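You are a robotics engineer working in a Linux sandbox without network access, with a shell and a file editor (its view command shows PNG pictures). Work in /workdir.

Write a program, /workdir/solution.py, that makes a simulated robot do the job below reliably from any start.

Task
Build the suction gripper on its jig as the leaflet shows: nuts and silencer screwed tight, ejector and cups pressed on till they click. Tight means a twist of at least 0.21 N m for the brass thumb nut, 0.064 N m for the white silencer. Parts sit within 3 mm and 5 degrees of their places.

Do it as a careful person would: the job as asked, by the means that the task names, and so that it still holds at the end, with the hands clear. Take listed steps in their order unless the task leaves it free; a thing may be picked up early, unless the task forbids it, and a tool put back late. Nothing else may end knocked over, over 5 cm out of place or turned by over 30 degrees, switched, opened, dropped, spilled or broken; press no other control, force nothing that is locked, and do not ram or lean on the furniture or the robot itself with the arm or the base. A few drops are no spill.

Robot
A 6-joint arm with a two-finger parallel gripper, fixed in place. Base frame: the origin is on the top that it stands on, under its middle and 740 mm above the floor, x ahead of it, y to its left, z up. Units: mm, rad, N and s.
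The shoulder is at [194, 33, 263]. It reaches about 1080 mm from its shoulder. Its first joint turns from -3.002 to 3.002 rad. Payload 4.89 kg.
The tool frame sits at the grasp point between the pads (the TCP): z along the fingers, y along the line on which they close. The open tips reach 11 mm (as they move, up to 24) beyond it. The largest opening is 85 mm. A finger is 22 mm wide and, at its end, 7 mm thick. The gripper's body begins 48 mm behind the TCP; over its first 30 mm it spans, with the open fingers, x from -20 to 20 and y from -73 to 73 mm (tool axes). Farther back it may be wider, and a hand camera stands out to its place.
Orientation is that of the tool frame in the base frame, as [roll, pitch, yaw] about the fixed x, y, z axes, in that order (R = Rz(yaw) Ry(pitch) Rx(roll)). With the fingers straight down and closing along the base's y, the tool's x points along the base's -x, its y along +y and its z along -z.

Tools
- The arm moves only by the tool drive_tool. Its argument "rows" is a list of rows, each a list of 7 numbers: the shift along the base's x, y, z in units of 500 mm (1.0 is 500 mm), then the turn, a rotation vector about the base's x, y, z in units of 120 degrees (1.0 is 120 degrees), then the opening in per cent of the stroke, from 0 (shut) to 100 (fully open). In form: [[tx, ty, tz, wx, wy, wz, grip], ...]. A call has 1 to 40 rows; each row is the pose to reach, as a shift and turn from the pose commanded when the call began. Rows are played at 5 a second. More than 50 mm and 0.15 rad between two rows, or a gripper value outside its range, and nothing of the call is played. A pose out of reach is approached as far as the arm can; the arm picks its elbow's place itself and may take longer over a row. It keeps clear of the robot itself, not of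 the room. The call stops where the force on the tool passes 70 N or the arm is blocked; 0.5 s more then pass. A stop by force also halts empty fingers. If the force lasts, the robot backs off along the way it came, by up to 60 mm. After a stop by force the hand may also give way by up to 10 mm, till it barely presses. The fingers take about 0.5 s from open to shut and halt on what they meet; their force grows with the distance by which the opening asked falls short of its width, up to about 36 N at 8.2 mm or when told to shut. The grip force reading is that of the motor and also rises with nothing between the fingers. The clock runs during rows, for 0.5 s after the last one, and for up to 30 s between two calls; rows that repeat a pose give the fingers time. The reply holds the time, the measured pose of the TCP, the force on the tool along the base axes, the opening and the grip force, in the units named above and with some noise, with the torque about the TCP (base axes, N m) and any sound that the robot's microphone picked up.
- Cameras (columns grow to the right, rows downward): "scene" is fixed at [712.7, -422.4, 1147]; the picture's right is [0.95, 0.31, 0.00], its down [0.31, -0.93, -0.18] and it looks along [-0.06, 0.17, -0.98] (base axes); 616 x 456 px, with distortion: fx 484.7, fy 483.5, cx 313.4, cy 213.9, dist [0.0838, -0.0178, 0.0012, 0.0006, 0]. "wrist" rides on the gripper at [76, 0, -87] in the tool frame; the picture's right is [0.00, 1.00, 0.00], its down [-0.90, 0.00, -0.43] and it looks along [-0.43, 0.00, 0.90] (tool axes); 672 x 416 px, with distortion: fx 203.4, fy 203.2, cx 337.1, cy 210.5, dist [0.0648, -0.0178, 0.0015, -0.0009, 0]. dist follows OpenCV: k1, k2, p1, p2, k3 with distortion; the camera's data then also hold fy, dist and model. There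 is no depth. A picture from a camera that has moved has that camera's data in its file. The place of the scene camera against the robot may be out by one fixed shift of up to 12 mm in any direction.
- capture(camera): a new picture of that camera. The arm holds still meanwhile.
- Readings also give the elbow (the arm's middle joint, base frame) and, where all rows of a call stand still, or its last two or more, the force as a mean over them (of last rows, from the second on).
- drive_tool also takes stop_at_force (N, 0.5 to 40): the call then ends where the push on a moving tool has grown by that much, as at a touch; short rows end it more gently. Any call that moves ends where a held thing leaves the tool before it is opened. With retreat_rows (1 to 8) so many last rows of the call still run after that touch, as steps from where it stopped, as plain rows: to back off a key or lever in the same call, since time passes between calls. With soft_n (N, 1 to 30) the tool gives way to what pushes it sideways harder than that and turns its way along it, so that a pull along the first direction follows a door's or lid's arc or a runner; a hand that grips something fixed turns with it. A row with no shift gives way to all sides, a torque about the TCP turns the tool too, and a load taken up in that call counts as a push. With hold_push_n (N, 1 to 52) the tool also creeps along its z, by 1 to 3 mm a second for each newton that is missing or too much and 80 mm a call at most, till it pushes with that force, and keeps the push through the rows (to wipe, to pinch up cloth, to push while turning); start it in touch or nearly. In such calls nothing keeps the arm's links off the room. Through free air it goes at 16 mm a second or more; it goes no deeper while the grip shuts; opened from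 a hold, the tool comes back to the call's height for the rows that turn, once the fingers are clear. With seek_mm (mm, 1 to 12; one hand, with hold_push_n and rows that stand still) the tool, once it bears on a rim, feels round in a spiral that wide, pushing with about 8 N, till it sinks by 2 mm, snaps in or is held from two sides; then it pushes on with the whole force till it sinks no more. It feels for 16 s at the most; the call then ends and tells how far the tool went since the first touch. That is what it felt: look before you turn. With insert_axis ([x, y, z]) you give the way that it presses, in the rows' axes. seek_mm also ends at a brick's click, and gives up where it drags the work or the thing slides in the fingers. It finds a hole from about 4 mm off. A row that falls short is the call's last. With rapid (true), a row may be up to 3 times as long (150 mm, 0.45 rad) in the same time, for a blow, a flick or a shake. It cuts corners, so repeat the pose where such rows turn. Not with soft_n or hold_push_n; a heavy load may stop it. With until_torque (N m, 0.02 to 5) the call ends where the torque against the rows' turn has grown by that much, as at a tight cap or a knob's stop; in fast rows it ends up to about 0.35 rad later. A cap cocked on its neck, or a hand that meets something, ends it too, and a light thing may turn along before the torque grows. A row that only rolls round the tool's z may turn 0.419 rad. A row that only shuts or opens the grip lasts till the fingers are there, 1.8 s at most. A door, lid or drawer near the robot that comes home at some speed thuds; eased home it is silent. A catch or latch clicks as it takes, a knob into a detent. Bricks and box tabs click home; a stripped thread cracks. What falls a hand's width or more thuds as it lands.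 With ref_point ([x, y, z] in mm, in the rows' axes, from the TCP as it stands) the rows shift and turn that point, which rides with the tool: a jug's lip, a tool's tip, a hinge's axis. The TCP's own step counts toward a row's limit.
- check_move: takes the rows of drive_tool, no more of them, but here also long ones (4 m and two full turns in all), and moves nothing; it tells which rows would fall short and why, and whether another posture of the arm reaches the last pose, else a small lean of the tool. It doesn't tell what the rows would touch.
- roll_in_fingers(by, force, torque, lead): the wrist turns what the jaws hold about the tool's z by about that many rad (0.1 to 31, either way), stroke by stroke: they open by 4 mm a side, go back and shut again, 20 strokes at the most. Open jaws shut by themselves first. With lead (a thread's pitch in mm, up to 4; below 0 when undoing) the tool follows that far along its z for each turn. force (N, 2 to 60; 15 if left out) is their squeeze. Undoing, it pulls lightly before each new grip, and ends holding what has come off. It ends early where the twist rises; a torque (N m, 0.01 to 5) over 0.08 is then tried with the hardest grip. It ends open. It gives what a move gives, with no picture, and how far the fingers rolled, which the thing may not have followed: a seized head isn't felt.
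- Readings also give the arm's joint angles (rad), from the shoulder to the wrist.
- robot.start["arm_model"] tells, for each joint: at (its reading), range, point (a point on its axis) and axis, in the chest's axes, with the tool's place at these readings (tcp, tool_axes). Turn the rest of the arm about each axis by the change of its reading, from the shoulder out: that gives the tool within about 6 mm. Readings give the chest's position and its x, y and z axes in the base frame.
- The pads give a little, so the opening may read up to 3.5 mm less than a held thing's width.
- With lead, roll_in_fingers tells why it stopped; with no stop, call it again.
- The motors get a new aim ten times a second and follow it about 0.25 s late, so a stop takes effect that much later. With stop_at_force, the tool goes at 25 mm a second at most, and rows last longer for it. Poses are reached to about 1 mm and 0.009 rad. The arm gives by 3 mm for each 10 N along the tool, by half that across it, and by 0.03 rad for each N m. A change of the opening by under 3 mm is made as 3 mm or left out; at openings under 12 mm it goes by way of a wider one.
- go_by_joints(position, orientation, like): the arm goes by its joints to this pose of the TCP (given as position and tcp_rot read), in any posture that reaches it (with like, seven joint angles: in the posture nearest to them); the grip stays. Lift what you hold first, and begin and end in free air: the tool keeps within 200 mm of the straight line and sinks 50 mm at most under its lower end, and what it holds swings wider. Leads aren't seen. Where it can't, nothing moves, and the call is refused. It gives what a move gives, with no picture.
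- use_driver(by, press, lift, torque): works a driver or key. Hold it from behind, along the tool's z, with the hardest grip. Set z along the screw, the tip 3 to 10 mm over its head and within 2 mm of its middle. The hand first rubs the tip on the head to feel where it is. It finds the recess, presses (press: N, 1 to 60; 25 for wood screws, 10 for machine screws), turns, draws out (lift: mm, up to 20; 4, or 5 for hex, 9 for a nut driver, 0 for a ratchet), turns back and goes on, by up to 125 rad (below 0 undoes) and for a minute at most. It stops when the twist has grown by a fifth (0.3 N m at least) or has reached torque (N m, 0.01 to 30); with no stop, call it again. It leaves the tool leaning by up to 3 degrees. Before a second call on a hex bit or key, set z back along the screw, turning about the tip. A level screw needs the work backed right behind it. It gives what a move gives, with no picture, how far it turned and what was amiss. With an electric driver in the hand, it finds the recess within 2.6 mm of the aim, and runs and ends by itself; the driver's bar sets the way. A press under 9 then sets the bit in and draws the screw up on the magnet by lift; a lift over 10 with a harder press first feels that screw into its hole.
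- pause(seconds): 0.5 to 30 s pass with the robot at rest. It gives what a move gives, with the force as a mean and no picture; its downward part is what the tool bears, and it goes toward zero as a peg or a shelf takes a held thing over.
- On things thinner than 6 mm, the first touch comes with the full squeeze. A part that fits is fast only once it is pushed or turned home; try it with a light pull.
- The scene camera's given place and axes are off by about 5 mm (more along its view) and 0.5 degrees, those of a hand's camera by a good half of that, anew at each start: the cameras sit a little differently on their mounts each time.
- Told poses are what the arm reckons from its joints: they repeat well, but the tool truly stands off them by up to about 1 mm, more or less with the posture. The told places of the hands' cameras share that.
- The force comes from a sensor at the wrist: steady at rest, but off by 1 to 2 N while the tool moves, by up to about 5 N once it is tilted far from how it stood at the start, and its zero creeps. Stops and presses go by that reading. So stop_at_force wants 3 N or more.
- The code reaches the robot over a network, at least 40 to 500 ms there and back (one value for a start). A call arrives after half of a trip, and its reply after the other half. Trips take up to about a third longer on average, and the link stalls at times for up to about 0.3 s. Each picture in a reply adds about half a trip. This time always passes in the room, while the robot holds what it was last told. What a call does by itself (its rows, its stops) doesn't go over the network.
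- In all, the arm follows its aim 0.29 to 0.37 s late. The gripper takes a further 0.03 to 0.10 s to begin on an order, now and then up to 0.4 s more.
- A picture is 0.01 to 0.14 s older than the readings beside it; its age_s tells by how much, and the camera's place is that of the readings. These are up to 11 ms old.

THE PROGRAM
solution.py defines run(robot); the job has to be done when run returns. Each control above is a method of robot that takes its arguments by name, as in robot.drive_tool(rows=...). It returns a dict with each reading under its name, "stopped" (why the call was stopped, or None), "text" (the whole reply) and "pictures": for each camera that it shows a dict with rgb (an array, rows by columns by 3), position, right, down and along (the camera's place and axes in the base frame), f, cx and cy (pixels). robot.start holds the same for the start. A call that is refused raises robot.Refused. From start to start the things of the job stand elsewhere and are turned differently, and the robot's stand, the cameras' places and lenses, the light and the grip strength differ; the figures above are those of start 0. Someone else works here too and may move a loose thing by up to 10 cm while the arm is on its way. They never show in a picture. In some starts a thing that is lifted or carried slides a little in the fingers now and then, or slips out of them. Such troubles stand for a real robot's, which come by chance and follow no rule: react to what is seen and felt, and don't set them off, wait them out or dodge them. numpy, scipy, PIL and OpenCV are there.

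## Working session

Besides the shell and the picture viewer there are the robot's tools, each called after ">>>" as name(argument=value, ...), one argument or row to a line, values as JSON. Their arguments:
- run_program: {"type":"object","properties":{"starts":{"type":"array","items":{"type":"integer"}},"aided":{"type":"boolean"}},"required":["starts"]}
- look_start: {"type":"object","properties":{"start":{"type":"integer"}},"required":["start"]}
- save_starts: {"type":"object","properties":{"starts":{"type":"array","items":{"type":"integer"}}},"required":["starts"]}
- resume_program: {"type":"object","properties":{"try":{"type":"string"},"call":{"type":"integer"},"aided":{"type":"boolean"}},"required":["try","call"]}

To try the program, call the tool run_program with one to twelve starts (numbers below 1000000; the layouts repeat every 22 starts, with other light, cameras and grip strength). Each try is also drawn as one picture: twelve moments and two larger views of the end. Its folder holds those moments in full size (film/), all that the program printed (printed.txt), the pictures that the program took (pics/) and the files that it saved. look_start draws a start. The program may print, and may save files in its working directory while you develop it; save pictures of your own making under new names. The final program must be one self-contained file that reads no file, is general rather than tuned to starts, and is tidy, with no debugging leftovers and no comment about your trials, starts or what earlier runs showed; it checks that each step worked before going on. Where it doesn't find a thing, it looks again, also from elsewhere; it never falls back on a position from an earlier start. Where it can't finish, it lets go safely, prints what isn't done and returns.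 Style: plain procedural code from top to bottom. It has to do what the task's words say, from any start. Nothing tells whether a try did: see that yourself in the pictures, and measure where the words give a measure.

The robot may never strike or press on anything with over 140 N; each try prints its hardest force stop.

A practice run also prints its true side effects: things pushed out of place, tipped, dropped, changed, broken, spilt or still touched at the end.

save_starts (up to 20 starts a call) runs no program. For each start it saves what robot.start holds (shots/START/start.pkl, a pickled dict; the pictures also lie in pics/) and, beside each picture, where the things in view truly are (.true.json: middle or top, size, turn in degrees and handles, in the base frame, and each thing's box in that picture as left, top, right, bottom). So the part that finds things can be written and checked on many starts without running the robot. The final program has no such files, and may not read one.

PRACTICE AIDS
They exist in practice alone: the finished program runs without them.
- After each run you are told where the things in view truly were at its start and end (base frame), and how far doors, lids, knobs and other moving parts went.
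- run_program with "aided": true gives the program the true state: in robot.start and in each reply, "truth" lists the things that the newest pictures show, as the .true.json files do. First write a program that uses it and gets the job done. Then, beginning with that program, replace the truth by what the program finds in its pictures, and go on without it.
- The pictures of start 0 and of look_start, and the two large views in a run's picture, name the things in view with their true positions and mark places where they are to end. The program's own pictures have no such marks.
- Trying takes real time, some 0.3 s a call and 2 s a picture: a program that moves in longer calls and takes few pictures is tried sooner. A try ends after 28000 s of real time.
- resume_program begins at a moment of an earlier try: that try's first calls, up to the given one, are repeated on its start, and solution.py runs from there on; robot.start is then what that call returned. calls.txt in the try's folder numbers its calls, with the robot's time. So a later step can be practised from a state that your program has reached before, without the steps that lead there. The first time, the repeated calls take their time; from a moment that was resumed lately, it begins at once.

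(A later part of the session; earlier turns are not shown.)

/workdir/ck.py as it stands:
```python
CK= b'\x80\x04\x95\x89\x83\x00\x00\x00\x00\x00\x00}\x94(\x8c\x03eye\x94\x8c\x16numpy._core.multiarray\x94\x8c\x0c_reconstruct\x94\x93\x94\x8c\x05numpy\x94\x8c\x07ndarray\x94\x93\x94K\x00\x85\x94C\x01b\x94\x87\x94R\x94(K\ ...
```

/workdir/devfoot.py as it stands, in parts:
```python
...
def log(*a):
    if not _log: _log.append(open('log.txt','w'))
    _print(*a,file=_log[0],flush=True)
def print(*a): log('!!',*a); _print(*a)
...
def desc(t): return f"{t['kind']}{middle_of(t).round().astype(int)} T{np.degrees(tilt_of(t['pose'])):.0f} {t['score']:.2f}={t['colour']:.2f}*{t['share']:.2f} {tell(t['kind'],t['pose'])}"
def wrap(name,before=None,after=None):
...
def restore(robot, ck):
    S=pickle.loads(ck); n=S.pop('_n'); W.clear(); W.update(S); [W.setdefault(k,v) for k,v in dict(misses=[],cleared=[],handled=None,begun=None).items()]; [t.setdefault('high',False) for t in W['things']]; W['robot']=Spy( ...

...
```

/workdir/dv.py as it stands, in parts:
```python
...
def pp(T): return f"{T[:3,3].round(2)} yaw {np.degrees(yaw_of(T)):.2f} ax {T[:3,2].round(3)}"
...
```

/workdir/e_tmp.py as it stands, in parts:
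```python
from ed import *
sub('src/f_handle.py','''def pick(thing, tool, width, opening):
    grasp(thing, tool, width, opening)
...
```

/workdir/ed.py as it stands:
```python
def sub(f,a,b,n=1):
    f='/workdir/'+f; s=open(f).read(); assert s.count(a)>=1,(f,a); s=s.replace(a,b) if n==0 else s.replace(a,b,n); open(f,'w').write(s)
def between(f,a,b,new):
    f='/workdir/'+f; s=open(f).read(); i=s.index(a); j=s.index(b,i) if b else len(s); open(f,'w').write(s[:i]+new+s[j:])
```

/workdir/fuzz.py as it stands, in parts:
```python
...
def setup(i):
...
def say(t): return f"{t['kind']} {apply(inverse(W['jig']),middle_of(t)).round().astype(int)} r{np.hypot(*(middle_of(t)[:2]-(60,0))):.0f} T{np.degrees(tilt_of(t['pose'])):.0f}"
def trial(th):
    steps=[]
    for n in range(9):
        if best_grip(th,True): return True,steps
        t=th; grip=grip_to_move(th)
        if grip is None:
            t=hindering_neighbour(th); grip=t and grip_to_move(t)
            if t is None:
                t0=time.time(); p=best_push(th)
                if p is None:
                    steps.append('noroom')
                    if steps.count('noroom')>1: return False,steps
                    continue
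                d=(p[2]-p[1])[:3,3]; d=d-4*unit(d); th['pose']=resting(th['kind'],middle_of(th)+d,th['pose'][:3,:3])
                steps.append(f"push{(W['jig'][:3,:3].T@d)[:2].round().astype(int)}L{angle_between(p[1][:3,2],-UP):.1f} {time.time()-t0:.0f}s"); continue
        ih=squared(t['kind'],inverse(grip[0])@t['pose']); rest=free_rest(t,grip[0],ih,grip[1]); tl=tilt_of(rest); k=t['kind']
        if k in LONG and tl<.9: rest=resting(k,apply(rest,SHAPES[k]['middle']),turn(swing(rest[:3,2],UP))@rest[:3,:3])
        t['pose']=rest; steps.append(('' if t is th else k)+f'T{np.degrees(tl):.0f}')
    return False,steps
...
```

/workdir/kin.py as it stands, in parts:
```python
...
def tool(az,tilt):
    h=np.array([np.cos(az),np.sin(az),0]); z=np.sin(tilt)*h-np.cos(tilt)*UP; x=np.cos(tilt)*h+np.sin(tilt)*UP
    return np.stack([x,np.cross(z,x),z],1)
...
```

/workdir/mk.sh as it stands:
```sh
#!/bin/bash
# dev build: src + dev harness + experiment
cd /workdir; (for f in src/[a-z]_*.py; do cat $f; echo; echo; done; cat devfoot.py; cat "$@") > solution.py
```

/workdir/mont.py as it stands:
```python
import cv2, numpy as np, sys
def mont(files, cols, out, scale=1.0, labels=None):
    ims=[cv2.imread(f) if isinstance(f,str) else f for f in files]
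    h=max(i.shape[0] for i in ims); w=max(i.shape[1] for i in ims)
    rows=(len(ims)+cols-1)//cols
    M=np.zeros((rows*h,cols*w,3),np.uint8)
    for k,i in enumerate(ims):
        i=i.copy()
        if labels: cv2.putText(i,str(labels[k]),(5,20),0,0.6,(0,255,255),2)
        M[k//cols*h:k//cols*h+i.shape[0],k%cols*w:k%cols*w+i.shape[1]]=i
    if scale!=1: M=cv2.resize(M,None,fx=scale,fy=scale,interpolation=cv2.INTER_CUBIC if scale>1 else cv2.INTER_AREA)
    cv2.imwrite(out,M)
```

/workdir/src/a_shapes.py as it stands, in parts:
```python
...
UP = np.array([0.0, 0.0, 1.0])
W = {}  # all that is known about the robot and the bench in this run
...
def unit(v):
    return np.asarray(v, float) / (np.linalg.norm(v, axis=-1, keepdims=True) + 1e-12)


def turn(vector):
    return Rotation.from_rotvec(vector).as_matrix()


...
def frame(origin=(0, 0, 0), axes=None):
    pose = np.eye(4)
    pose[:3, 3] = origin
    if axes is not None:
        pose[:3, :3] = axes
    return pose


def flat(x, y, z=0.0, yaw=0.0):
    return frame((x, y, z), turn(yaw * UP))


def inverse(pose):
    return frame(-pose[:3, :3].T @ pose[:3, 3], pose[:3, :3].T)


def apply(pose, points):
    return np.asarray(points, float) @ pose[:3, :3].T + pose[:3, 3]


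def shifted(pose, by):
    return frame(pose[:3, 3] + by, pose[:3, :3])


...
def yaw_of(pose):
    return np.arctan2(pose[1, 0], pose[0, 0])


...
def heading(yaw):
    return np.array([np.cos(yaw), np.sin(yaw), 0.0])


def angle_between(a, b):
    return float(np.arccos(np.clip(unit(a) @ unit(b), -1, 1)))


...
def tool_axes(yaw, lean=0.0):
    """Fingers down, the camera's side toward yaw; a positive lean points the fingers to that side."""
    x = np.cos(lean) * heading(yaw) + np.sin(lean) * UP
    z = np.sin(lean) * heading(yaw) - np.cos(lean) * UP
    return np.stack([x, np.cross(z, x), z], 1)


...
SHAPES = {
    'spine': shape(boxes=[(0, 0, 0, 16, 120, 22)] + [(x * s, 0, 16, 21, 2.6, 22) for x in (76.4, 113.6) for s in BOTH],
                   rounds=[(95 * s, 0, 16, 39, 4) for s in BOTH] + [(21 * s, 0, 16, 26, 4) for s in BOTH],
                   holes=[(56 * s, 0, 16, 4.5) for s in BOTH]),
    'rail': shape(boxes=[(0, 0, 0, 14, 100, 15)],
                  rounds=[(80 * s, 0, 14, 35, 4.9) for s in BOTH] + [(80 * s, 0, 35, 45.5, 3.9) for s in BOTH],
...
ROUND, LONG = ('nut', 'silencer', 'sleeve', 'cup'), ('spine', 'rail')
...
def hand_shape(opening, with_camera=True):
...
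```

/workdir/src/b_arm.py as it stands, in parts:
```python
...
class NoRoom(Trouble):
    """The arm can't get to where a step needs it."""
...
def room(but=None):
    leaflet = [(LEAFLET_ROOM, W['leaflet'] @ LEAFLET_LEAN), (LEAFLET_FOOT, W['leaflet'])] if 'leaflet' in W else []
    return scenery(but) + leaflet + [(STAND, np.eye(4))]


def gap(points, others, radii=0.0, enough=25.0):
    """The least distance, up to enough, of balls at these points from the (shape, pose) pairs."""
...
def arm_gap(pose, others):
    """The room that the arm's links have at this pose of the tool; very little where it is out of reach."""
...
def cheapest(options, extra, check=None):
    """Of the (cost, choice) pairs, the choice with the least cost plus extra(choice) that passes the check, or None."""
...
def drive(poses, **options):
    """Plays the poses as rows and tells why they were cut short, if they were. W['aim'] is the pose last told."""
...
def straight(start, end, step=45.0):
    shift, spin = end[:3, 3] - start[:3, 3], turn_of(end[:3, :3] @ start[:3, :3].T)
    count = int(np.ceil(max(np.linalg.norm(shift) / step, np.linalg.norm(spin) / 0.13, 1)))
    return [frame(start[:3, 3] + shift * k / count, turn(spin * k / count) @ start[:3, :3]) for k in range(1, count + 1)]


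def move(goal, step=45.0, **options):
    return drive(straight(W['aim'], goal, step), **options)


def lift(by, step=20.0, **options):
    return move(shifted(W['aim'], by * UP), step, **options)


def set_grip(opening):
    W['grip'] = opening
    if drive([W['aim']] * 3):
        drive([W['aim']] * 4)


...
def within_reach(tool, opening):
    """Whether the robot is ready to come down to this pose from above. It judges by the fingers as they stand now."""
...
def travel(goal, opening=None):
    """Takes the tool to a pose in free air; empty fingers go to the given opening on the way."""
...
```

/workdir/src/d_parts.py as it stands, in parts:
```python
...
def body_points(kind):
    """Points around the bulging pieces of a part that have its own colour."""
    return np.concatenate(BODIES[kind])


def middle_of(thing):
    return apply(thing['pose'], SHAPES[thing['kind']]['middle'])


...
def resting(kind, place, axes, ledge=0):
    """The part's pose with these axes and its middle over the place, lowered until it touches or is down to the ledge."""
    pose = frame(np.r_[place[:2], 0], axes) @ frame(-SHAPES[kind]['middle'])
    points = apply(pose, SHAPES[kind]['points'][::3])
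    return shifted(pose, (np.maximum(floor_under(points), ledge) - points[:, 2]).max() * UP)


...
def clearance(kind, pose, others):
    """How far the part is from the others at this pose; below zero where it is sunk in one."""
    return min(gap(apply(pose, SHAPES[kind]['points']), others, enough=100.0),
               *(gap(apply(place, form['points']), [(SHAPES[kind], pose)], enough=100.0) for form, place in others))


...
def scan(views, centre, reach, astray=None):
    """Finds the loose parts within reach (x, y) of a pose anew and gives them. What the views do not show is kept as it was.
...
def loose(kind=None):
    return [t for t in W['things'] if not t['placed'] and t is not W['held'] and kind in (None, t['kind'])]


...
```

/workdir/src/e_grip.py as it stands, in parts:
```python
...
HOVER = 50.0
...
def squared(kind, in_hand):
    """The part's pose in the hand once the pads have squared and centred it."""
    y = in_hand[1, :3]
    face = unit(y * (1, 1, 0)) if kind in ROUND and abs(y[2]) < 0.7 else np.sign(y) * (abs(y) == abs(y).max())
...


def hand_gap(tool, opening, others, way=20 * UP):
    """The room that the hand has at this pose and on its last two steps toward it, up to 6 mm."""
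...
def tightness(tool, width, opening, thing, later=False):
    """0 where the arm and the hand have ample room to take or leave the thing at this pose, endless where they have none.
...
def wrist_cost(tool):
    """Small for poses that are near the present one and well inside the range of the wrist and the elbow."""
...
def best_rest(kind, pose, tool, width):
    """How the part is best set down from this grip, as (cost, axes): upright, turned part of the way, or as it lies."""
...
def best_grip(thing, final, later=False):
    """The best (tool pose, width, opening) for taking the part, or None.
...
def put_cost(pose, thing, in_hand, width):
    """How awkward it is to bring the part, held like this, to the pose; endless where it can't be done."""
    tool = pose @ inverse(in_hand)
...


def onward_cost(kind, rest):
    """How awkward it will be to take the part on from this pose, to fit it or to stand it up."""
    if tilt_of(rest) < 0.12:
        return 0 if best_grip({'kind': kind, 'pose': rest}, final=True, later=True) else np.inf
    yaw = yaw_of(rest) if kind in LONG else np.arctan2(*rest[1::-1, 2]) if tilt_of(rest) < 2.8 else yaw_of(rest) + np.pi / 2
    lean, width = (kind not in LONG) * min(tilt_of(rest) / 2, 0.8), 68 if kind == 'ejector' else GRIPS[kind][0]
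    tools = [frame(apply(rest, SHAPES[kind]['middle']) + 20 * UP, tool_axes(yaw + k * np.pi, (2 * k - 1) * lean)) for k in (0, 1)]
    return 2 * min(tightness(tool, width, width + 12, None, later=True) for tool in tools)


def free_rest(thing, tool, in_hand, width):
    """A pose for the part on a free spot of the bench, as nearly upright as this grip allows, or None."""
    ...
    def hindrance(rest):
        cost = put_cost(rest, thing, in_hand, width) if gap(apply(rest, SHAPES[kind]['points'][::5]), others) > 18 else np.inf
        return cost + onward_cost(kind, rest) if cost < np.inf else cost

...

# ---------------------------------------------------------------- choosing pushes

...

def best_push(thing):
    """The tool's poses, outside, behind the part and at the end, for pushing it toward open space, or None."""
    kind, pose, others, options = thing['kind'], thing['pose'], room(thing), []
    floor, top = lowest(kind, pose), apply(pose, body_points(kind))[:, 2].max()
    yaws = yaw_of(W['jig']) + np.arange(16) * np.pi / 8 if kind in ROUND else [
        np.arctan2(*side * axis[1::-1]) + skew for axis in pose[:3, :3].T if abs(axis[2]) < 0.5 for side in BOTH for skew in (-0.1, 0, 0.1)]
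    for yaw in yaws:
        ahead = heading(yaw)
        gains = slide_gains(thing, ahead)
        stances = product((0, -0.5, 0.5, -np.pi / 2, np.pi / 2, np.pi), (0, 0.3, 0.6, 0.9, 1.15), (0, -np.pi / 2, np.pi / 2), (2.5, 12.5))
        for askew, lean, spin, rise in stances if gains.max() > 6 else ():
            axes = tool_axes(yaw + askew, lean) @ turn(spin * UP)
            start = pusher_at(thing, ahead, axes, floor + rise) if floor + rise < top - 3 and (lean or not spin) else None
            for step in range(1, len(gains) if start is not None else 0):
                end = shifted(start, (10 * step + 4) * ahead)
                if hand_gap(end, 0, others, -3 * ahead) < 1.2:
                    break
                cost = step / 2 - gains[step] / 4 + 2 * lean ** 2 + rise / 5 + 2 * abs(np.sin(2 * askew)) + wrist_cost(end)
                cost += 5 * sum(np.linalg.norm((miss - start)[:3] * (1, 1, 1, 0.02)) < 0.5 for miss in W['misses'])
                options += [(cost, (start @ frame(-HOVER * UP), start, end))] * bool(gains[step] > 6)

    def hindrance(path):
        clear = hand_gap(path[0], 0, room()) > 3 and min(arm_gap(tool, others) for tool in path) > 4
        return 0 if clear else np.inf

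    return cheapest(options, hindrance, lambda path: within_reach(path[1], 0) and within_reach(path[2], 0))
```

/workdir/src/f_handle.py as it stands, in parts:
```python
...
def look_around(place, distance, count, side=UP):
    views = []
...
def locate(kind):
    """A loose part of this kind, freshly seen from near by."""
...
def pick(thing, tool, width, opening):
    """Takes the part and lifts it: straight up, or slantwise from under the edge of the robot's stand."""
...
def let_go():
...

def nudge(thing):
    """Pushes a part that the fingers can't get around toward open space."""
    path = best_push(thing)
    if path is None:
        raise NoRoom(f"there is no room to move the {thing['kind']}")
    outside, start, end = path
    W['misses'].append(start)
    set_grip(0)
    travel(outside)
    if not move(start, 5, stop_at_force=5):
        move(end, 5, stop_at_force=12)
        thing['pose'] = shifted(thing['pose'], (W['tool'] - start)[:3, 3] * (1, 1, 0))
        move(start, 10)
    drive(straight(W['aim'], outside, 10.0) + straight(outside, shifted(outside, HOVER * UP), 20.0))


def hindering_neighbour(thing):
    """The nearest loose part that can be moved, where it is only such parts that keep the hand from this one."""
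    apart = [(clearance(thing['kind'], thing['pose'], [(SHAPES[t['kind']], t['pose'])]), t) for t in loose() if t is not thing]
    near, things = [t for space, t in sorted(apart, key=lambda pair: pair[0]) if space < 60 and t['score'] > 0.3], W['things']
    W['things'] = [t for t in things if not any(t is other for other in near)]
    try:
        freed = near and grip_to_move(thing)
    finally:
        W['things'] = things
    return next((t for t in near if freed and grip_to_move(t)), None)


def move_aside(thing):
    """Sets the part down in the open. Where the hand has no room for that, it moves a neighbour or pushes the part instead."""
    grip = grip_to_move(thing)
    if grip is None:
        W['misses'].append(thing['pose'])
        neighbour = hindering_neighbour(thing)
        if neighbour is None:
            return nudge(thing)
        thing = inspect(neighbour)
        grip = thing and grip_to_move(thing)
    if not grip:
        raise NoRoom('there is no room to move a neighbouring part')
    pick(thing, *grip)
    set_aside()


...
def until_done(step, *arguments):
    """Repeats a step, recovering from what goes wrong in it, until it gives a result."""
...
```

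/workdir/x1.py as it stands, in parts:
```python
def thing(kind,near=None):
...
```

```bash
cd /workdir && python3 - <<'E'
from ed import sub, between
f='src/e_grip.py'
between(f,'# ---------------------------------------------------------------- choosing pushes',None,'''# ---------------------------------------------------------------- choosing drags

def slide_gains(thing, ahead):
    """The free space that the part wins above it with each 10 mm that it can slide this way, on the bench and clear of all else."""
    kind, pose, others, spaces = thing['kind'], shifted(thing['pose'], 2 * UP), room(thing), []
    snug = min(clearance(kind, pose, others), 0) - 1
    for by in range(0, 121, 10):
        place = (middle_of(thing) + by * ahead) * (1, 1, 0)
        if by and clearance(kind, shifted(pose, by * ahead), others) < snug:
            break
        off_bench = max(0, np.linalg.norm(np.array(W['spots']) - place, axis=1).min() - 22)
        spaces.append(sum(gap(place[None] + z * UP, others, enough=z - 10.0) for z in (30, 50, 80)) - 2 * off_bench)
    return np.array(spaces) - spaces[0]


def slides(thing):
    """Shifts that would take the part toward open space, as (cost, shift). One that can roll is best drawn along its axis."""
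    axis, options = thing['pose'][:3, 2], []
    for ahead in (heading(yaw_of(W['jig']) + yaw) for yaw in np.arange(16) * np.pi / 8):
        rolling = (thing['kind'] in ROUND) * abs(np.cross(axis, ahead)[2])
        options += [(step / 2 - gain / 4 + 25 * rolling ** 2, 10 * step * ahead) for step, gain in enumerate(slide_gains(thing, ahead)) if gain > 6]
    return options


def clear_to_press(tool, others):
    """Whether the shut fingers have room to come in along their axis just over this pose and to bear down from there."""
    return hand_gap(shifted(tool, 6 * UP), 0, others, -20 * tool[:3, 2]) > 1.2 and hand_gap(tool, 0, others, -1.5 * UP) > 0.5


def best_drag(thing):
    """The poses of the shut fingers on the part's top before and after drawing it toward open space, or None."""
    form, others, shifts, options = SHAPES[thing['kind']], room(thing), slides(thing), []
    body = apply(thing['pose'], body_points(thing['kind']))
    top = body[body[:, 2] > body[:, 2].max() - 1].mean(0)
    for yaw, lean, spin, back in product(np.arange(24) * np.pi / 12, np.arange(6) * 0.25, (0, -np.pi / 2, np.pi / 2), (0, 5)):
        axes = tool_axes(yaw, lean) @ turn(spin * UP)
        tips = hand_shape(0)['points'] @ axes.T
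        start = frame(top - back * heading(yaw) - tips[tips[:, 2] < tips[:, 2].min() + 1].mean(0), axes)
        cost = wrist_cost(start) + 3 * lean ** 2 + back + 5 * sum(np.linalg.norm((miss - start)[:3] * (1, 1, 1, 0.02)) < 0.5 for miss in W['misses'])
        if (lean or not spin) and cost < np.inf and clear_to_press(start, others):
            if hand_gap(shifted(start, 4 * UP), 0, [(form, thing['pose'])], -20 * axes[:, 2]) > 2:
                options += [(cost + extra, (start, shifted(start, shift))) for extra, shift in shifts]

    def hindrance(ends):
        clear = clear_to_press(ends[1], others) and all(hand_gap(tool, 0, others, 3 * UP) > 1.2 for tool in straight(*ends, 10.0))
        outside = [tool @ frame(-HOVER * UP) for tool in ends]
        clear = clear and all(hand_gap(tool, 0, room()) > 3 for tool in outside) and min(arm_gap(tool, others) for tool in [*ends, *outside]) > 4
        return 0 if clear else np.inf

    return cheapest(options, hindrance, lambda ends: all(within_reach(tool, 0) for tool in ends))
''')
f='src/f_handle.py'
between(f,'def nudge(thing):','def hindering_neighbour','''def drag(thing):
    """Draws a part that the fingers can't get around toward open space, with their tips pressed on its top."""
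    ends = best_drag(thing)
    if ends is None:
        raise NoRoom(f"there is no room to move the {thing['kind']}")
    W['misses'].append(ends[0])
    over, shift = shifted(ends[0], 6 * UP), (ends[1] - ends[0])[:3, 3]
    set_grip(0)
    travel(over @ frame(-HOVER * UP))
    if not move(over, 5, stop_at_force=5) and lift(-12, 1.5, stop_at_force=4):
        lift(-2)
        move(shifted(W['aim'], shift), 3, stop_at_force=12)
        thing['pose'] = shifted(thing['pose'], (W['tool'] - over)[:3, 3] * (1, 1, 0))
    over = shifted(W['aim'], max(0, over[2, 3] - W['aim'][2, 3]) * UP)
    outside = over @ frame(-HOVER * UP)
    drive([over] * 2 + straight(over, outside, 10.0) + straight(outside, shifted(outside, HOVER * UP), 20.0))


''')
sub(f,"return nudge(thing)","return drag(thing)")
sub(f,"it moves a neighbour or pushes the part instead","it moves a neighbour or drags the part instead")
s=open('/workdir/fuzz.py').read()
s=s.replace("best_push","best_drag").replace("d=(p[2]-p[1])[:3,3]; d=d-4*unit(d);","d=(p[1]-p[0])[:3,3];")
open('/workdir/fuzz.py','w').write(s)
E
export OMP_NUM_THREADS=1; (timeout 570 python3 fuzz.py '[21,24,88,103,105,127,129]' > fz_b.txt 2>&1 &); timeout 570 python3 fuzz.py '[149,165,181,184,78,186,45,160]' > fz_c.txt 2>&1; cat fz_b.txt fz_c.txt | cut -c1-220
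```

```text
FAIL 21 036_start126/ck_591.pkl nut [89 35 18] r553 T180 ['noroom', 'noroom'] 18s
FAIL 24 035_start116/ck_534.pkl nut [92 50 18] r544 T180 ['noroom', 'noroom'] 42s
ok   88 035_start113/ck_843.pkl silencer [ 41 -32  27] r562 T180 ['push[-31 -74]L1.3 3s', 'T90', 'T0'] 49s
FAIL 103 035_start115/ck_562.pkl silencer [87 59 27] r578 T0 ['noroom', 'noroom'] 61s
FAIL 105 036_start123/ck_435.pkl nut [ 61 -54  18] r672 T180 ['noroom', 'noroom'] 18s
ok   127 035_start111/ck_583.pkl silencer [30 34 27] r572 T0 ['push[-23  55]L0.0 4s'] 29s
ok   129 035_start116/ck_644.pkl silencer [29 33 27] r495 T180 ['push[-23  55]L0.0 5s', 'T103', 'T0'] 58s
FAIL 149 035_start111/ck_512.pkl nut [77 58 18] r599 T180 ['noroom', 'noroom'] 25s
ok   165 035_start117/ck_841.pkl sleeve [-40 -33  20] r535 T90 ['push[ 27 -65]L1.0 2s', 'T0'] 47s
FAIL 181 036_start127/ck_578.pkl sleeve [ 89 -32  21] r610 T0 ['noroom', 'noroom'] 47s
FAIL 184 035_start110/ck_345.pkl nut [-50  36  18] r495 T180 ['noroom', 'noroom'] 18s
FAIL 78 035_start117/ck_745.pkl sleeve [91 45 21] r641 T0 ['noroom', 'noroom'] 49s
FAIL 186 035_start121/ck_273.pkl spine [ -49 -199   22] r685 T90 ['noroom', 'noroom'] 28s
FAIL 45 035_start120/ck_893.pkl cup [114  35  30] r654 T90 ['noroom', 'noroom'] 85s
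FAIL 160 036_start122/ck_280.pkl spine [-221 -192   22] r529 T90 ['nutT0', 'nutT0', 'railT0', 'railT0', 'railT0', 'railT0', 'railT0', 'railT0', 'railT0'] 182s
```

```bash
cd /workdir && python3 - <<'E'
from ed import sub, between
f='src/e_grip.py'
sub(f,"body = apply(thing['pose'], body_points(thing['kind']))\n    top =","body = apply(thing['pose'], body_points(thing['kind']) if thing['kind'] in LONG else form['points'])\n    top =")
E
cat > t61.py <<'E'
import sys
seeds=eval(sys.argv[1]); sys.argv=['x','[]']
from fuzz import setup,say
from dv import *
for i in seeds:
    th,f=setup(i); t0=time.time(); p=best_drag(th); J=inverse(W['jig'])
    print(i,say(th),len(slides(th)),p and ((J[:3,:3]@(p[1]-p[0])[:3,3]).round(),(J[:3,:3]@p[0][:3,2]).round(2)),'%.0fs'%(time.time()-t0))
E
OMP_NUM_THREADS=1 python3 t61.py '[21,24,149,184,181,105,103,78,186,45,160]'
```

```text
21 nut [89 35 18] r553 T180 46 None 2s
24 nut [92 50 18] r544 T180 46 None 2s
149 nut [77 58 18] r599 T180 63 None 2s
184 nut [-50  36  18] r495 T180 50 (array([49., 49.,  0.]), array([-0.25,  0.  , -0.97])) 3s
181 sleeve [ 89 -32  21] r610 T0 65 None 2s
105 nut [ 61 -54  18] r672 T180 62 (array([-49., -49.,   0.]), array([ 0.,  0., -1.])) 6s
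103 silencer [87 59 27] r578 T0 60 None 3s
78 sleeve [91 45 21] r641 T0 61 None 3s
186 spine [ -49 -199   22] r685 T90 0 None 8s
45 cup [114  35  30] r654 T90 59 None 2s
160 spine [-221 -192   22] r529 T90 57 (array([30., -0.,  0.]), array([ 0.,  0., -1.])) 9s
```

```bash
cd /workdir && cat > t62.py <<'E'
import sys
seeds=eval(sys.argv[1]); sys.argv=['x','[]']
from fuzz import setup,say
from dv import *
for i in seeds:
    thing,f=setup(i); J=inverse(W['jig']); form,others=SHAPES[thing['kind']],room(thing)
    body = apply(thing['pose'], form['points']); top = body[body[:, 2] > body[:, 2].max() - 1].mean(0); res=[]
    for yaw, lean, spin, back in product(np.arange(24) * np.pi / 12, np.arange(7) * 0.25, (0, -np.pi / 2, np.pi / 2), (0, 5,8)):
        axes = tool_axes(yaw+yaw_of(W['jig']), lean) @ turn(spin * UP); tips = hand_shape(0)['points'] @ axes.T
        start = frame(top - back * heading(yaw+yaw_of(W['jig'])) - tips[tips[:, 2] < tips[:, 2].min() + 1].mean(0), axes)
        g=min(hand_gap(shifted(start, 6 * UP), 0, others, -20 * axes[:, 2]),hand_gap(start,0,others,-1.5*UP))
        if g>-3: res.append((round(g,1),round(np.degrees(yaw)),lean,round(spin,1),back,round(float(wrist_cost(start)),1),round(hand_gap(shifted(start, 4 * UP), 0, [(form, thing['pose'])], -20 * axes[:, 2]),1)))
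    print(i,say(thing),[t['kind'][:3] for t in W['things'] if t['placed']],len(res)); [print('    ',*r) for r in sorted(res)[-5:]]
E
OMP_NUM_THREADS=1 python3 t62.py '[21,24,149,181,78,45]'
```

```text
21 nut [89 35 18] r553 T180 ['spi', 'rai', 'rai', 'nut'] 4
     -2.8 315 1.25 0 8 inf 3.4
     -2.3 180 1.25 0 5 0.0 3.4
     -2.3 180 1.25 0 8 0.0 3.4
     -2.3 195 1.25 0 8 0.3 3.4
24 nut [92 50 18] r544 T180 ['spi', 'rai', 'rai'] 8
     -2.3 165 1.25 0 8 0.1 3.4
     -2.3 180 1.25 0 5 0.1 3.4
     -2.3 195 1.25 0 5 0.1 3.4
     -2.3 195 1.25 0 8 0.1 3.4
     -0.9 180 1.25 0 8 0.1 3.4
149 nut [77 58 18] r599 T180 ['spi', 'rai', 'rai', 'nut'] 75
     1.1 330 1.0 0 5 0.8 4.0
     1.5 315 1.25 0 5 inf 3.4
     1.6 345 0.75 0 8 0.5 4.0
     2.4 315 1.25 0 8 inf 3.4
     2.4 330 1.0 0 8 0.8 4.0
181 sleeve [ 89 -32  21] r610 T0 ['spi', 'rai', 'rai', 'nut', 'nut', 'eje', 'sil', 'sle'] 0
78 sleeve [91 45 21] r641 T0 ['spi', 'rai', 'rai', 'nut', 'nut', 'eje', 'sil'] 0
45 cup [114  35  30] r654 T90 ['spi', 'rai', 'rai', 'nut', 'nut', 'eje', 'sil', 'sle', 'sle', 'sle', 'sle', 'cup', 'cup'] 4
     -2.2 180 1.5 -1.6 8 inf 4.2
     -2.2 180 1.5 1.6 8 inf 4.2
     -1.5 0 1.5 -1.6 0 0.1 3.6
     -1.5 0 1.5 1.6 0 0.2 3.6
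```

```bash
cd /workdir && sed -i 's/(0, -np.pi \/ 2, np.pi \/ 2), (0, 5)):/(0, -np.pi \/ 2, np.pi \/ 2), (0, 4, 8)):/' src/e_grip.py && cat > t63.py <<'E'
import sys
seeds=eval(sys.argv[1]); sys.argv=['x','[]']
from fuzz import setup,say
from dv import *
for i in seeds:
    th,f=setup(i); J=inverse(W['jig']); print(i,say(th),pp(J@th['pose']),'jig',W['jig'][:2,3].round(),len(W['spots']))
    print('  ',[(t['kind'][:3],*apply(J,middle_of(t))[:2].round().astype(int).tolist()) for t in loose()])
    for n in range(3):
        g=best_grip(th,False); print('  grip',g and (pp(J@g[0]),g[1:]))
        if not g: break
        ih=squared(th['kind'],inverse(g[0])@th['pose']); c,ax=best_rest(th['kind'],th['pose'],g[0],g[1]); print('  rest tilt',c,np.degrees(angle_between(ax[:,2],UP)))
        r=free_rest(th,g[0],ih,g[1]); print('  free',r is not None and pp(J@r)); W['misses'].append(g[0])
E
OMP_NUM_THREADS=1 python3 t63.py '[186,160]'
```

```text
186 spine [ -49 -199   22] r685 T90 [ -49.41 -179.96   22.  ] yaw -177.36 ax [ 0.05 -1.    0.  ] jig [ 501. -361.] 443
   [('rai', -200, 125), ('rai', -300, 37), ('cup', 201, -54), ('sle', 281, 55), ('cup', 395, 201), ('cup', 181, 124), ('cup', 287, -174), ('spi', -49, -199), ('eje', -408, 7), ('nut', -210, -60), ('nut', -240, 0), ('sle', 360, 120), ('sle', 333, -80), ('sle', 68, -150), ('sil', 120, -180)]
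  grip ('[ -49.04 -187.95   41.81] yaw -177.36 ax [ 0. -0. -1.]', (16, 28))
  rest tilt 19.228426535951296 47.028165365294996
  free False
  grip ('[ -49.04 -187.95   41.81] yaw 2.64 ax [ 0. -0. -1.]', (16, 28))
  rest tilt 19.228426535951296 47.028165365294996
  free False
  grip ('[ -56.75 -188.31   40.25] yaw -177.36 ax [ 0.39  0.02 -0.92]', (16, 28))
  rest tilt 19.871065236581845 47.028165365294996
  free False
160 spine [-221 -192   22] r529 T90 [-220.55 -172.07   22.  ] yaw -1.88 ax [-0.03 -1.    0.  ] jig [ 450. -310.] 470
   [('sle', 189, -205), ('sle', 393, 137), ('eje', -413, 72), ('cup', 131, -143), ('rai', -249, 69), ('sle', 427, -34), ('nut', -60, -155), ('cup', 199, 100), ('cup', 408, -105), ('cup', 194, -98), ('spi', -221, -192), ('rai', -330, -60), ('nut', -179, -60), ('sle', 43, -149), ('sil', 0, -180)]
  grip ('[-220.81 -180.06   41.81] yaw 178.12 ax [-0. -0. -1.]', (16, 28))
  rest tilt 19.2284265359513 47.02816536529502
  free False
  grip ('[-220.81 -180.06   41.81] yaw -1.88 ax [-0. -0. -1.]', (16, 28))
  rest tilt 19.2284265359513 47.02816536529502
  free False
  grip ('[-213.1  -180.32   40.25] yaw 178.12 ax [-0.39  0.01 -0.92]', (16, 28))
  rest tilt 19.87106523658185 47.02816536529502
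  free False
```

```bash
cd /workdir && cat > t64.py <<'E'
import sys,collections
seeds=eval(sys.argv[1]); sys.argv=['x','[]']
from fuzz import setup,say
from dv import *
for i in seeds:
    thing,f=setup(i); J=inverse(W['jig']); g=best_grip(thing,False); kind=thing['kind']; tool,width=g[:2]
    in_hand=squared(kind,inverse(tool)@thing['pose']); pose,others=tool@in_hand,room(thing); _,axes=best_rest(kind,pose,tool,width)
    spaces = [gap(spot[None] + 5 * UP, others, enough=90.0) for spot in W['spots']]
    rests = [resting(kind, (1e4, 0), turn(yaw * UP) @ axes) for yaw in np.arange(12) * np.pi / 6]
    C=collections.Counter()
    for spot,space in zip(W['spots'],spaces):
        for rest in rests*int(space>25):
            rest=shifted(rest,spot-(1e4,0,0))
            if gap(apply(rest, SHAPES[kind]['points'][::5]), others) <= 18: C['near']+=1; continue
            t=rest@inverse(in_hand)
            if wrist_cost(t)==np.inf: C['wrist']+=1; continue
            if put_cost(rest,thing,in_hand,width)==np.inf:
                C['arm' if arm_gap(t,others)<4 else 'low' if apply(t, hand_shape(width)['points'])[:, 2].min() < 1 else 'hand']+=1; continue
            C['onward' if onward_cost(kind,rest)==np.inf else 'ok']+=1
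    print(i,C)
E
OMP_NUM_THREADS=1 python3 t64.py '[186,160]'
```

```text
186 Counter({'near': 918, 'hand': 17, 'arm': 6, 'wrist': 5, 'onward': 2})
160 Counter({'near': 1068, 'arm': 19, 'wrist': 19, 'onward': 5, 'hand': 5})
```

```bash
cd /workdir && python3 - <<'E'
from ed import sub, between
f='src/e_grip.py'
sub(f,"    return 2 * min(tightness(tool, width, width + 12, None, later=True) for tool in tools)","    return 2 * min(25, *(tightness(tool, width, width + 12, None, later=True) for tool in tools))")
sub(f,"""        cost = put_cost(rest, thing, in_hand, width) if gap(apply(rest, SHAPES[kind]['points'][::5]), others) > 18 else np.inf
""","""        apart = gap(apply(rest, SHAPES[kind]['points'][::5]), others)
        cost = put_cost(rest, thing, in_hand, width) + 30 * (apart < 18) if apart > 8 else np.inf
""")
E
export OMP_NUM_THREADS=1; (timeout 570 python3 fuzz.py '[160,149,184]' > fz_b.txt 2>&1 &); timeout 570 python3 fuzz.py '[186,105]' > fz_c.txt 2>&1; while pgrep -f fuzz.py >/dev/null; do sleep 3; done; cat fz_b.txt fz_c.txt | cut -c1-220
```

```text
ok   160 036_start122/ck_280.pkl spine [-221 -192   22] r529 T90 ['T47', 'T0'] 10s
ok   149 035_start111/ck_512.pkl nut [77 58 18] r599 T180 ['push[-55  23]L0.8 3s', 'T103', 'T0'] 57s
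ok   184 035_start110/ck_345.pkl nut [-50  36  18] r495 T180 ['push[49 49]L0.3 4s', 'T103', 'T0'] 29s
ok   186 035_start121/ck_273.pkl spine [ -49 -199   22] r685 T90 ['T47'] 5s
ok   105 036_start123/ck_435.pkl nut [ 61 -54  18] r672 T180 ['push[-49 -49]L0.0 5s', 'T103', 'T0'] 52s
```

```bash
cd /workdir && cat >> devfoot.py <<'E'
wrap('best_drag',None,lambda r,b,t:f"  drag {desc(t)} "+(f"{pp(r[0])} by {(r[1]-r[0])[:3,3].round()}" if r else 'None'))
E
cat > x15.py <<'E'
def plant(kind,x,y):
    th=locate(kind); pick(th,*best_grip(th,True)); goal=W['jig']@flat(x,y,10); best=None
    for rise in range(2,90,4):
        for yaw in np.arange(12)*np.pi/6:
            tool=goal@flat(0,0,rise,yaw)@inverse(W['in_hand'])
            if wrist_cost(tool)<1 and hand_gap(tool,W['width']+10,room())>2: best=tool; break
        if best is not None: break
    log('  plant',kind,rise); travel(shifted(best,HOVER*UP)); lift(-HOVER,10,stop_at_force=8); let_go(); lift(HOVER); W['handled']=None
    th['pose']=goal
def run(robot):
    try:
        restore(robot,CK); W['aim']=W['tool']; W['grip']=W['opening']
        p=np.array([352.,-398,0]); scan(look_around(p,280,2),flat(*p[:2]),(150,150),'rail')
        spine=[t for t in W['things'] if t['placed'] and t['kind']=='spine'][0]
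        rail=[t for t in W['things'] if t['placed'] and t['kind']=='rail'][0]
        side=-np.sign((inverse(spine['pose'])@rail['pose'])[0,3])
        until_done(mount,'rail',spine,flat(95*side,0,16,np.pi/2))
        plant('nut',-52,39)
        until_done(mount,'nut',spine,flat(95,0,30))
        plant('sleeve',50,-35)
        until_done(mount,'nut',spine,flat(-95,0,30))
    except BaseException: log(traceback.format_exc())
E
./mk.sh ck.py x15.py
```

```text
(no output)
```

>>> resume_program(
  try="042_start155",
  call=558,
)

```text
start 155: the program ran to its end; ended at 1419 s after 320 calls; force stops 0; side effects: none; picture: runs/045_start155/film.png
truly, at the start (base frame, mm): gripper spine middle [258.0, -500.0, 20.0], turned -179.0 degrees; black cup rail middle [339.0, -270.0, 23.0], turned -43.0 degrees; yellow buffer sleeve middle [483.0, -402.0, 21.0], turned -8.0 degrees; yellow buffer sleeve middle [451.0, -203.0, 11.0], turned 21.0 degrees; black cup rail middle [198.0, -290.0, 23.0], turned -5.0 degrees; yellow buffer sleeve middle [993.0, -466.0, 11.0], turned 135.0 degrees; yellow buffer sleeve middle [685.0, -234.0, 11.0], turned 65.0 degrees; brass thumb nut middle [419.0, -401.0, 18.0], turned 118.0 degrees; blue suction cup middle [678.0, -299.0, 25.0], turned -34.0 degrees; blue suction cup middle [849.0, -225.0, 17.0], turned -77.0 degrees; brass thumb nut middle [784.0, -554.0, 8.0], turned -131.0 degrees; blue suction cup middle [989.0, -287.0, 17.0], turned 144.0 degrees; blue suction cup middle [780.0, -385.0, 25.0], turned -32.0 degrees; red vacuum ejector middle [479.0, -561.0, 13.0], turned 3.0 degrees; white silencer middle [768.0, -253.0, 11.0], turned -29.0 degrees; leaflet middle [472.0, -41.0, 133.0],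 turned -5.0 degrees
truly, at the end (base frame, mm): gripper spine middle [500.0, -360.0, 60.0], turned 180.0 degrees; black cup rail middle [595.0, -361.0, 79.0], turned 0.0 degrees; yellow buffer sleeve middle [469.0, -91.0, 11.0], turned -6.0 degrees; yellow buffer sleeve middle [451.0, -203.0, 11.0], turned 21.0 degrees; black cup rail middle [405.0, -359.0, 79.0], turned -1.0 degrees; yellow buffer sleeve middle [260.0, -451.0, 11.0], turned 97.0 degrees; yellow buffer sleeve middle [685.0, -234.0, 11.0], turned 65.0 degrees; brass thumb nut middle [405.0, -359.0, 78.0], turned 86.0 degrees; blue suction cup middle [678.0, -299.0, 25.0], turned -34.0 degrees; blue suction cup middle [849.0, -225.0, 17.0], turned -77.0 degrees; brass thumb nut middle [595.0, -361.0, 78.0], turned -175.0 degrees; blue suction cup middle [949.0, -209.0, 17.0], turned 144.0 degrees; blue suction cup middle [780.0, -385.0, 25.0], turned -32.0 degrees; red vacuum ejector middle [479.0, -561.0, 13.0], turned 3.0 degrees; white silencer middle [770.0, -210.0, 17.0], turned -86.0 degrees; parts board middle [805.0, -400.0, 10.0], turned 0.0 degrees
```

```bash
cd /workdir && grep  "!!\|== \|drag \|plant\|pick \|Error\|let go" runs/045_start155/log.txt | cut -c1-190; grep -A9 "  drag " runs/045_start155/log.txt | grep drive | cut -c1-130 | head -20
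```

```text
== mount rail call 570 t653.0 real 56
  drag rail[ 352 -398   23] T0 0.59=0.72*0.57  [ 352.1 -397.8   37.9] y180.0 ax[ 0.  0. -1.] by [-40.  -0.   0.]
  pick rail[ 313 -398   23] T0 0.77=0.86*0.66  tool [ 312.6 -398.3   30.2] y91.7 ax[-0. -0. -1.] open 42
  let go rail [ 595.3 -360.8   56.2] y90.2 ax[ 0. -0.  1.] tool ax [-0.  0. -1.]
  pick nut[ 784 -555    8] T0 0.76=0.87*0.74  tool [ 783.7 -554.7   28.4] y-165.0 ax[-0.  0. -1.] open 42
  plant nut 46
  let go nut [ 447.5 -321.1   56.1] y0.1 ax[ 0.01 -0.    1.  ] tool ax [-0.01  0.   -1.  ]
== mount nut call 654 t789.2 real 223
  drag nut[ 448 -321   18] T0 0.73=0.82*0.75  [ 447.7 -321.3   50.2] y-165.0 ax[ 0.  0. -1.] by [49. 50.  0.]
  pick nut[ 497 -273   18] T0 0.72=0.82*0.73  tool [ 497.4 -272.5   38.1] y90.0 ax[ 0. -0. -1.] open 42
  let go nut [ 260.1 -361.1   -0.2] y-29.7 ax[-0.  0.  1.] tool ax [ 0. -0. -1.]
  pick nut[ 260 -361    8] T0 0.80=0.88*0.77  tool [ 260.3 -360.7   28.2] y165.0 ax[ 0.  0. -1.] open 42
  pick sleeve[ 589 -540   11] T0 0.79=0.91*0.71  tool [ 588.8 -539.9   29.2] y120.0 ax[-0. -0. -1.] open 33
  plant sleeve 46
  let go sleeve [ 550.2 -395.6   56.4] y30.1 ax[-0. -0.  1.] tool ax [ 0.  0. -1.]
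== mount nut call 779 t1118.6 real 642
  drag sleeve[ 549 -395   21] T0 0.78=0.89*0.73  [ 549.  -394.6   56.9] y90.0 ax[ 0.25  0.   -0.97] by [-56. -57.   0.]
  pick sleeve[ 492 -451   21] T0 0.79=0.92*0.71  tool [ 492.4 -451.2   39.3] y-165.0 ax[ 0. -0. -1.] open 33
  let go sleeve [ 259.5 -451.5    0.1] y-30.0 ax[0. 0. 1.] tool ax [-0.01 -0.   -1.  ]
  pick nut[349 -91   8] T0 0.77=0.86*0.75  tool [348.7 -91.   28.2] y110.0 ax[-0. -0. -1.] open 42
      #585 drive 3  t707.5 p[346.2, -397.3, 107.5] F[-0.2, 0.1, -0.3] w0.0/32.6
      #587 drive 3  t708.9 p[351.7, -397.3, 94.3] F[-0.7, 0.2, 0.4] w0.0/32.0
      #588 drive 10 [5] t711.6 p[351.7, -397.2, 44.0] F[-0.7, 0.4, 0.0] w0.0/32.0
      #589 drive 8 [4] t713.5 p[351.5, -396.9, 37.9] F[-0.2, 0.3, 0.5] w0.0/30.0 stopped in row 7: FORCE
      #590 drive 1  t714.4 p[351.5, -396.9, 37.8] F[-1.2, 1.8, 5.6] w0.0/29.8
      #591 drive 14 [12] t717.9 p[312.3, -397.6, 38.1] F[2.7, 0.6, 5.0] w0.0/29.7
      #592 drive 10  t720.6 p[311.6, -397.4, 143.7] F[-0.6, 0.1, -0.7] w0.0/31.6
      #596 drive 3  t722.7 p[307.1, -398.2, 107.7] F[-0.7, 0.5, 0.3] w85.0/0.1
      #597 drive 1  t723.6 p[307.1, -398.1, 107.7] F[-0.6, 0.5, 0.2] w85.0/0.1
      #669 drive 3  t825.5 p[448.6, -326.2, 102.5] F[-0.7, 0.4, 0.4] w0.0/29.5
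      #671 drive 14  t829.1 p[447.8, -321.6, 106.1] F[-0.2, 0.4, -0.1] w0.0/30.4
      #672 drive 10 [5] t831.8 p[447.5, -321.4, 56.2] F[-0.5, -0.1, 0.1] w0.0/30.2
      #673 drive 8 [4] t833.6 p[447.5, -321.2, 49.9] F[-0.1, 0.5, 1.1] w0.0/30.2 stopped in row 6: FORCE
      #674 drive 1  t834.5 p[447.6, -321.2, 49.9] F[-1.0, 1.4, 6.4] w0.0/30.2
      #675 drive 24 [12] t840.1 p[497.0, -272.8, 50.0] F[-2.4, -1.4, 5.3] w0.0/29.7
      #676 drive 11  t843.0 p[496.8, -271.2, 156.6] F[-0.1, 0.7, -0.3] w0.0/30.5
      #680 drive 4  t845.1 p[492.0, -274.1, 102.7] F[0.1, 0.4, 0.3] w85.0/0.1
      #681 drive 1  t846.1 p[492.0, -274.1, 102.8] F[0.1, 0.5, 0.3] w85.0/0.0
      #796 drive 3  t1148.9 p[550.1, -400.4, 106.3] F[-0.1, 0.2, 0.1] w0.0/31.5
      #798 drive 19  t1153.6 p[540.2, -396.2, 109.4] F[-0.5, 0.5, -1.0] w0.0/31.4
```

```bash
cd /workdir && ls && wc -l src/*.py && cat mk.sh mall.sh && ls runs | tail -20
```

```text
__pycache__
a.txt
bench.py
cal.pkl
cal2.pkl
ck.py
cm.npy
devfoot.py
devlib.py
dv.py
e1.py
e2.py
e3.py
e_tmp.py
ed.py
fuzz.py
fz_a.txt
fz_b.txt
fz_c.txt
geo.py
h4.npy
kin.py
m1.py
m2.py
m3.py
m4.py
m5.py
m6.py
m7.py
m_d2.py
m_d3.py
m_d4.py
m_d5.py
m_d6.py
m_d7.py
m_dbg.py
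mall.sh
mk.sh
mkck.py
mkck2.py
mock.py
mock0.py
mock_a.txt
mock_b.txt
mont.py
p1.py
p2.py
p3.py
p4.py
pics
runs
sbench.py
shots
sm.sh
solution.py
src
src_old1
src_old2
src_old3
src_old4
src_old5
src_old6
src_old7
start0
stuck.pkl
t1.py
t10.py
t11.py
t12.py
t13.py
t14.py
t15.py
t16.py
t2.py
t20.py
t21.py
t22.py
t23.py
t24.py
t25.py
t26.py
t27.py
t28.py
t3.py
t30.py
t31.py
t32.py
t33.py
t34.py
t4.py
t40.py
t41.py
t42.py
t43.py
t44.py
t45.py
t46.py
t47.py
t48.py
t5.py
t50.py
t51.py
t52.py
t6.py
t60.py
t61.py
t62.py
t63.py
t64.py
t7.py
t8.py
t9.py
tab.py
tones.pkl
v
x1.py
x10.py
x11.py
x12.py
x13.py
x14.py
x15.py
x2.py
x3.py
x4.py
x5.py
x6.py
x7.py
x8.py
x9.py
xs.py
  226 src/a_shapes.py
  314 src/b_arm.py
  123 src/c_fit.py
  137 src/d_find.py
  264 src/d_parts.py
  208 src/e_grip.py
  612 src/f_handle.py
 1884 total
#!/bin/bash
# dev build: src + dev harness + experiment
cd /workdir; (for f in src/[a-z]_*.py; do cat $f; echo; echo; done; cat devfoot.py; cat "$@") > solution.py
#!/bin/bash
# mock on all layouts
(OMP_NUM_THREADS=1 python3 mock.py 0 2 4 6 8 10 12 14 16 18 20 > mock_a.txt 2>&1 &) ; OMP_NUM_THREADS=1 python3 mock.py 1 3 5 7 9 11 13 15 17 19 21 > mock_b.txt 2>&1
while pgrep -f "mock.py 0 2" >/dev/null; do sleep 2; done
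cat mock_a.txt mock_b.txt | sort -n | cut -c1-${1:-600}
041_start139
041_start140
041_start141
041_start144
041_start146
042_start142
042_start143
042_start145
042_start147
042_start148
042_start149
042_start150
042_start151
042_start152
042_start153
042_start154
042_start155
043_start155
044_start155
045_start155
```

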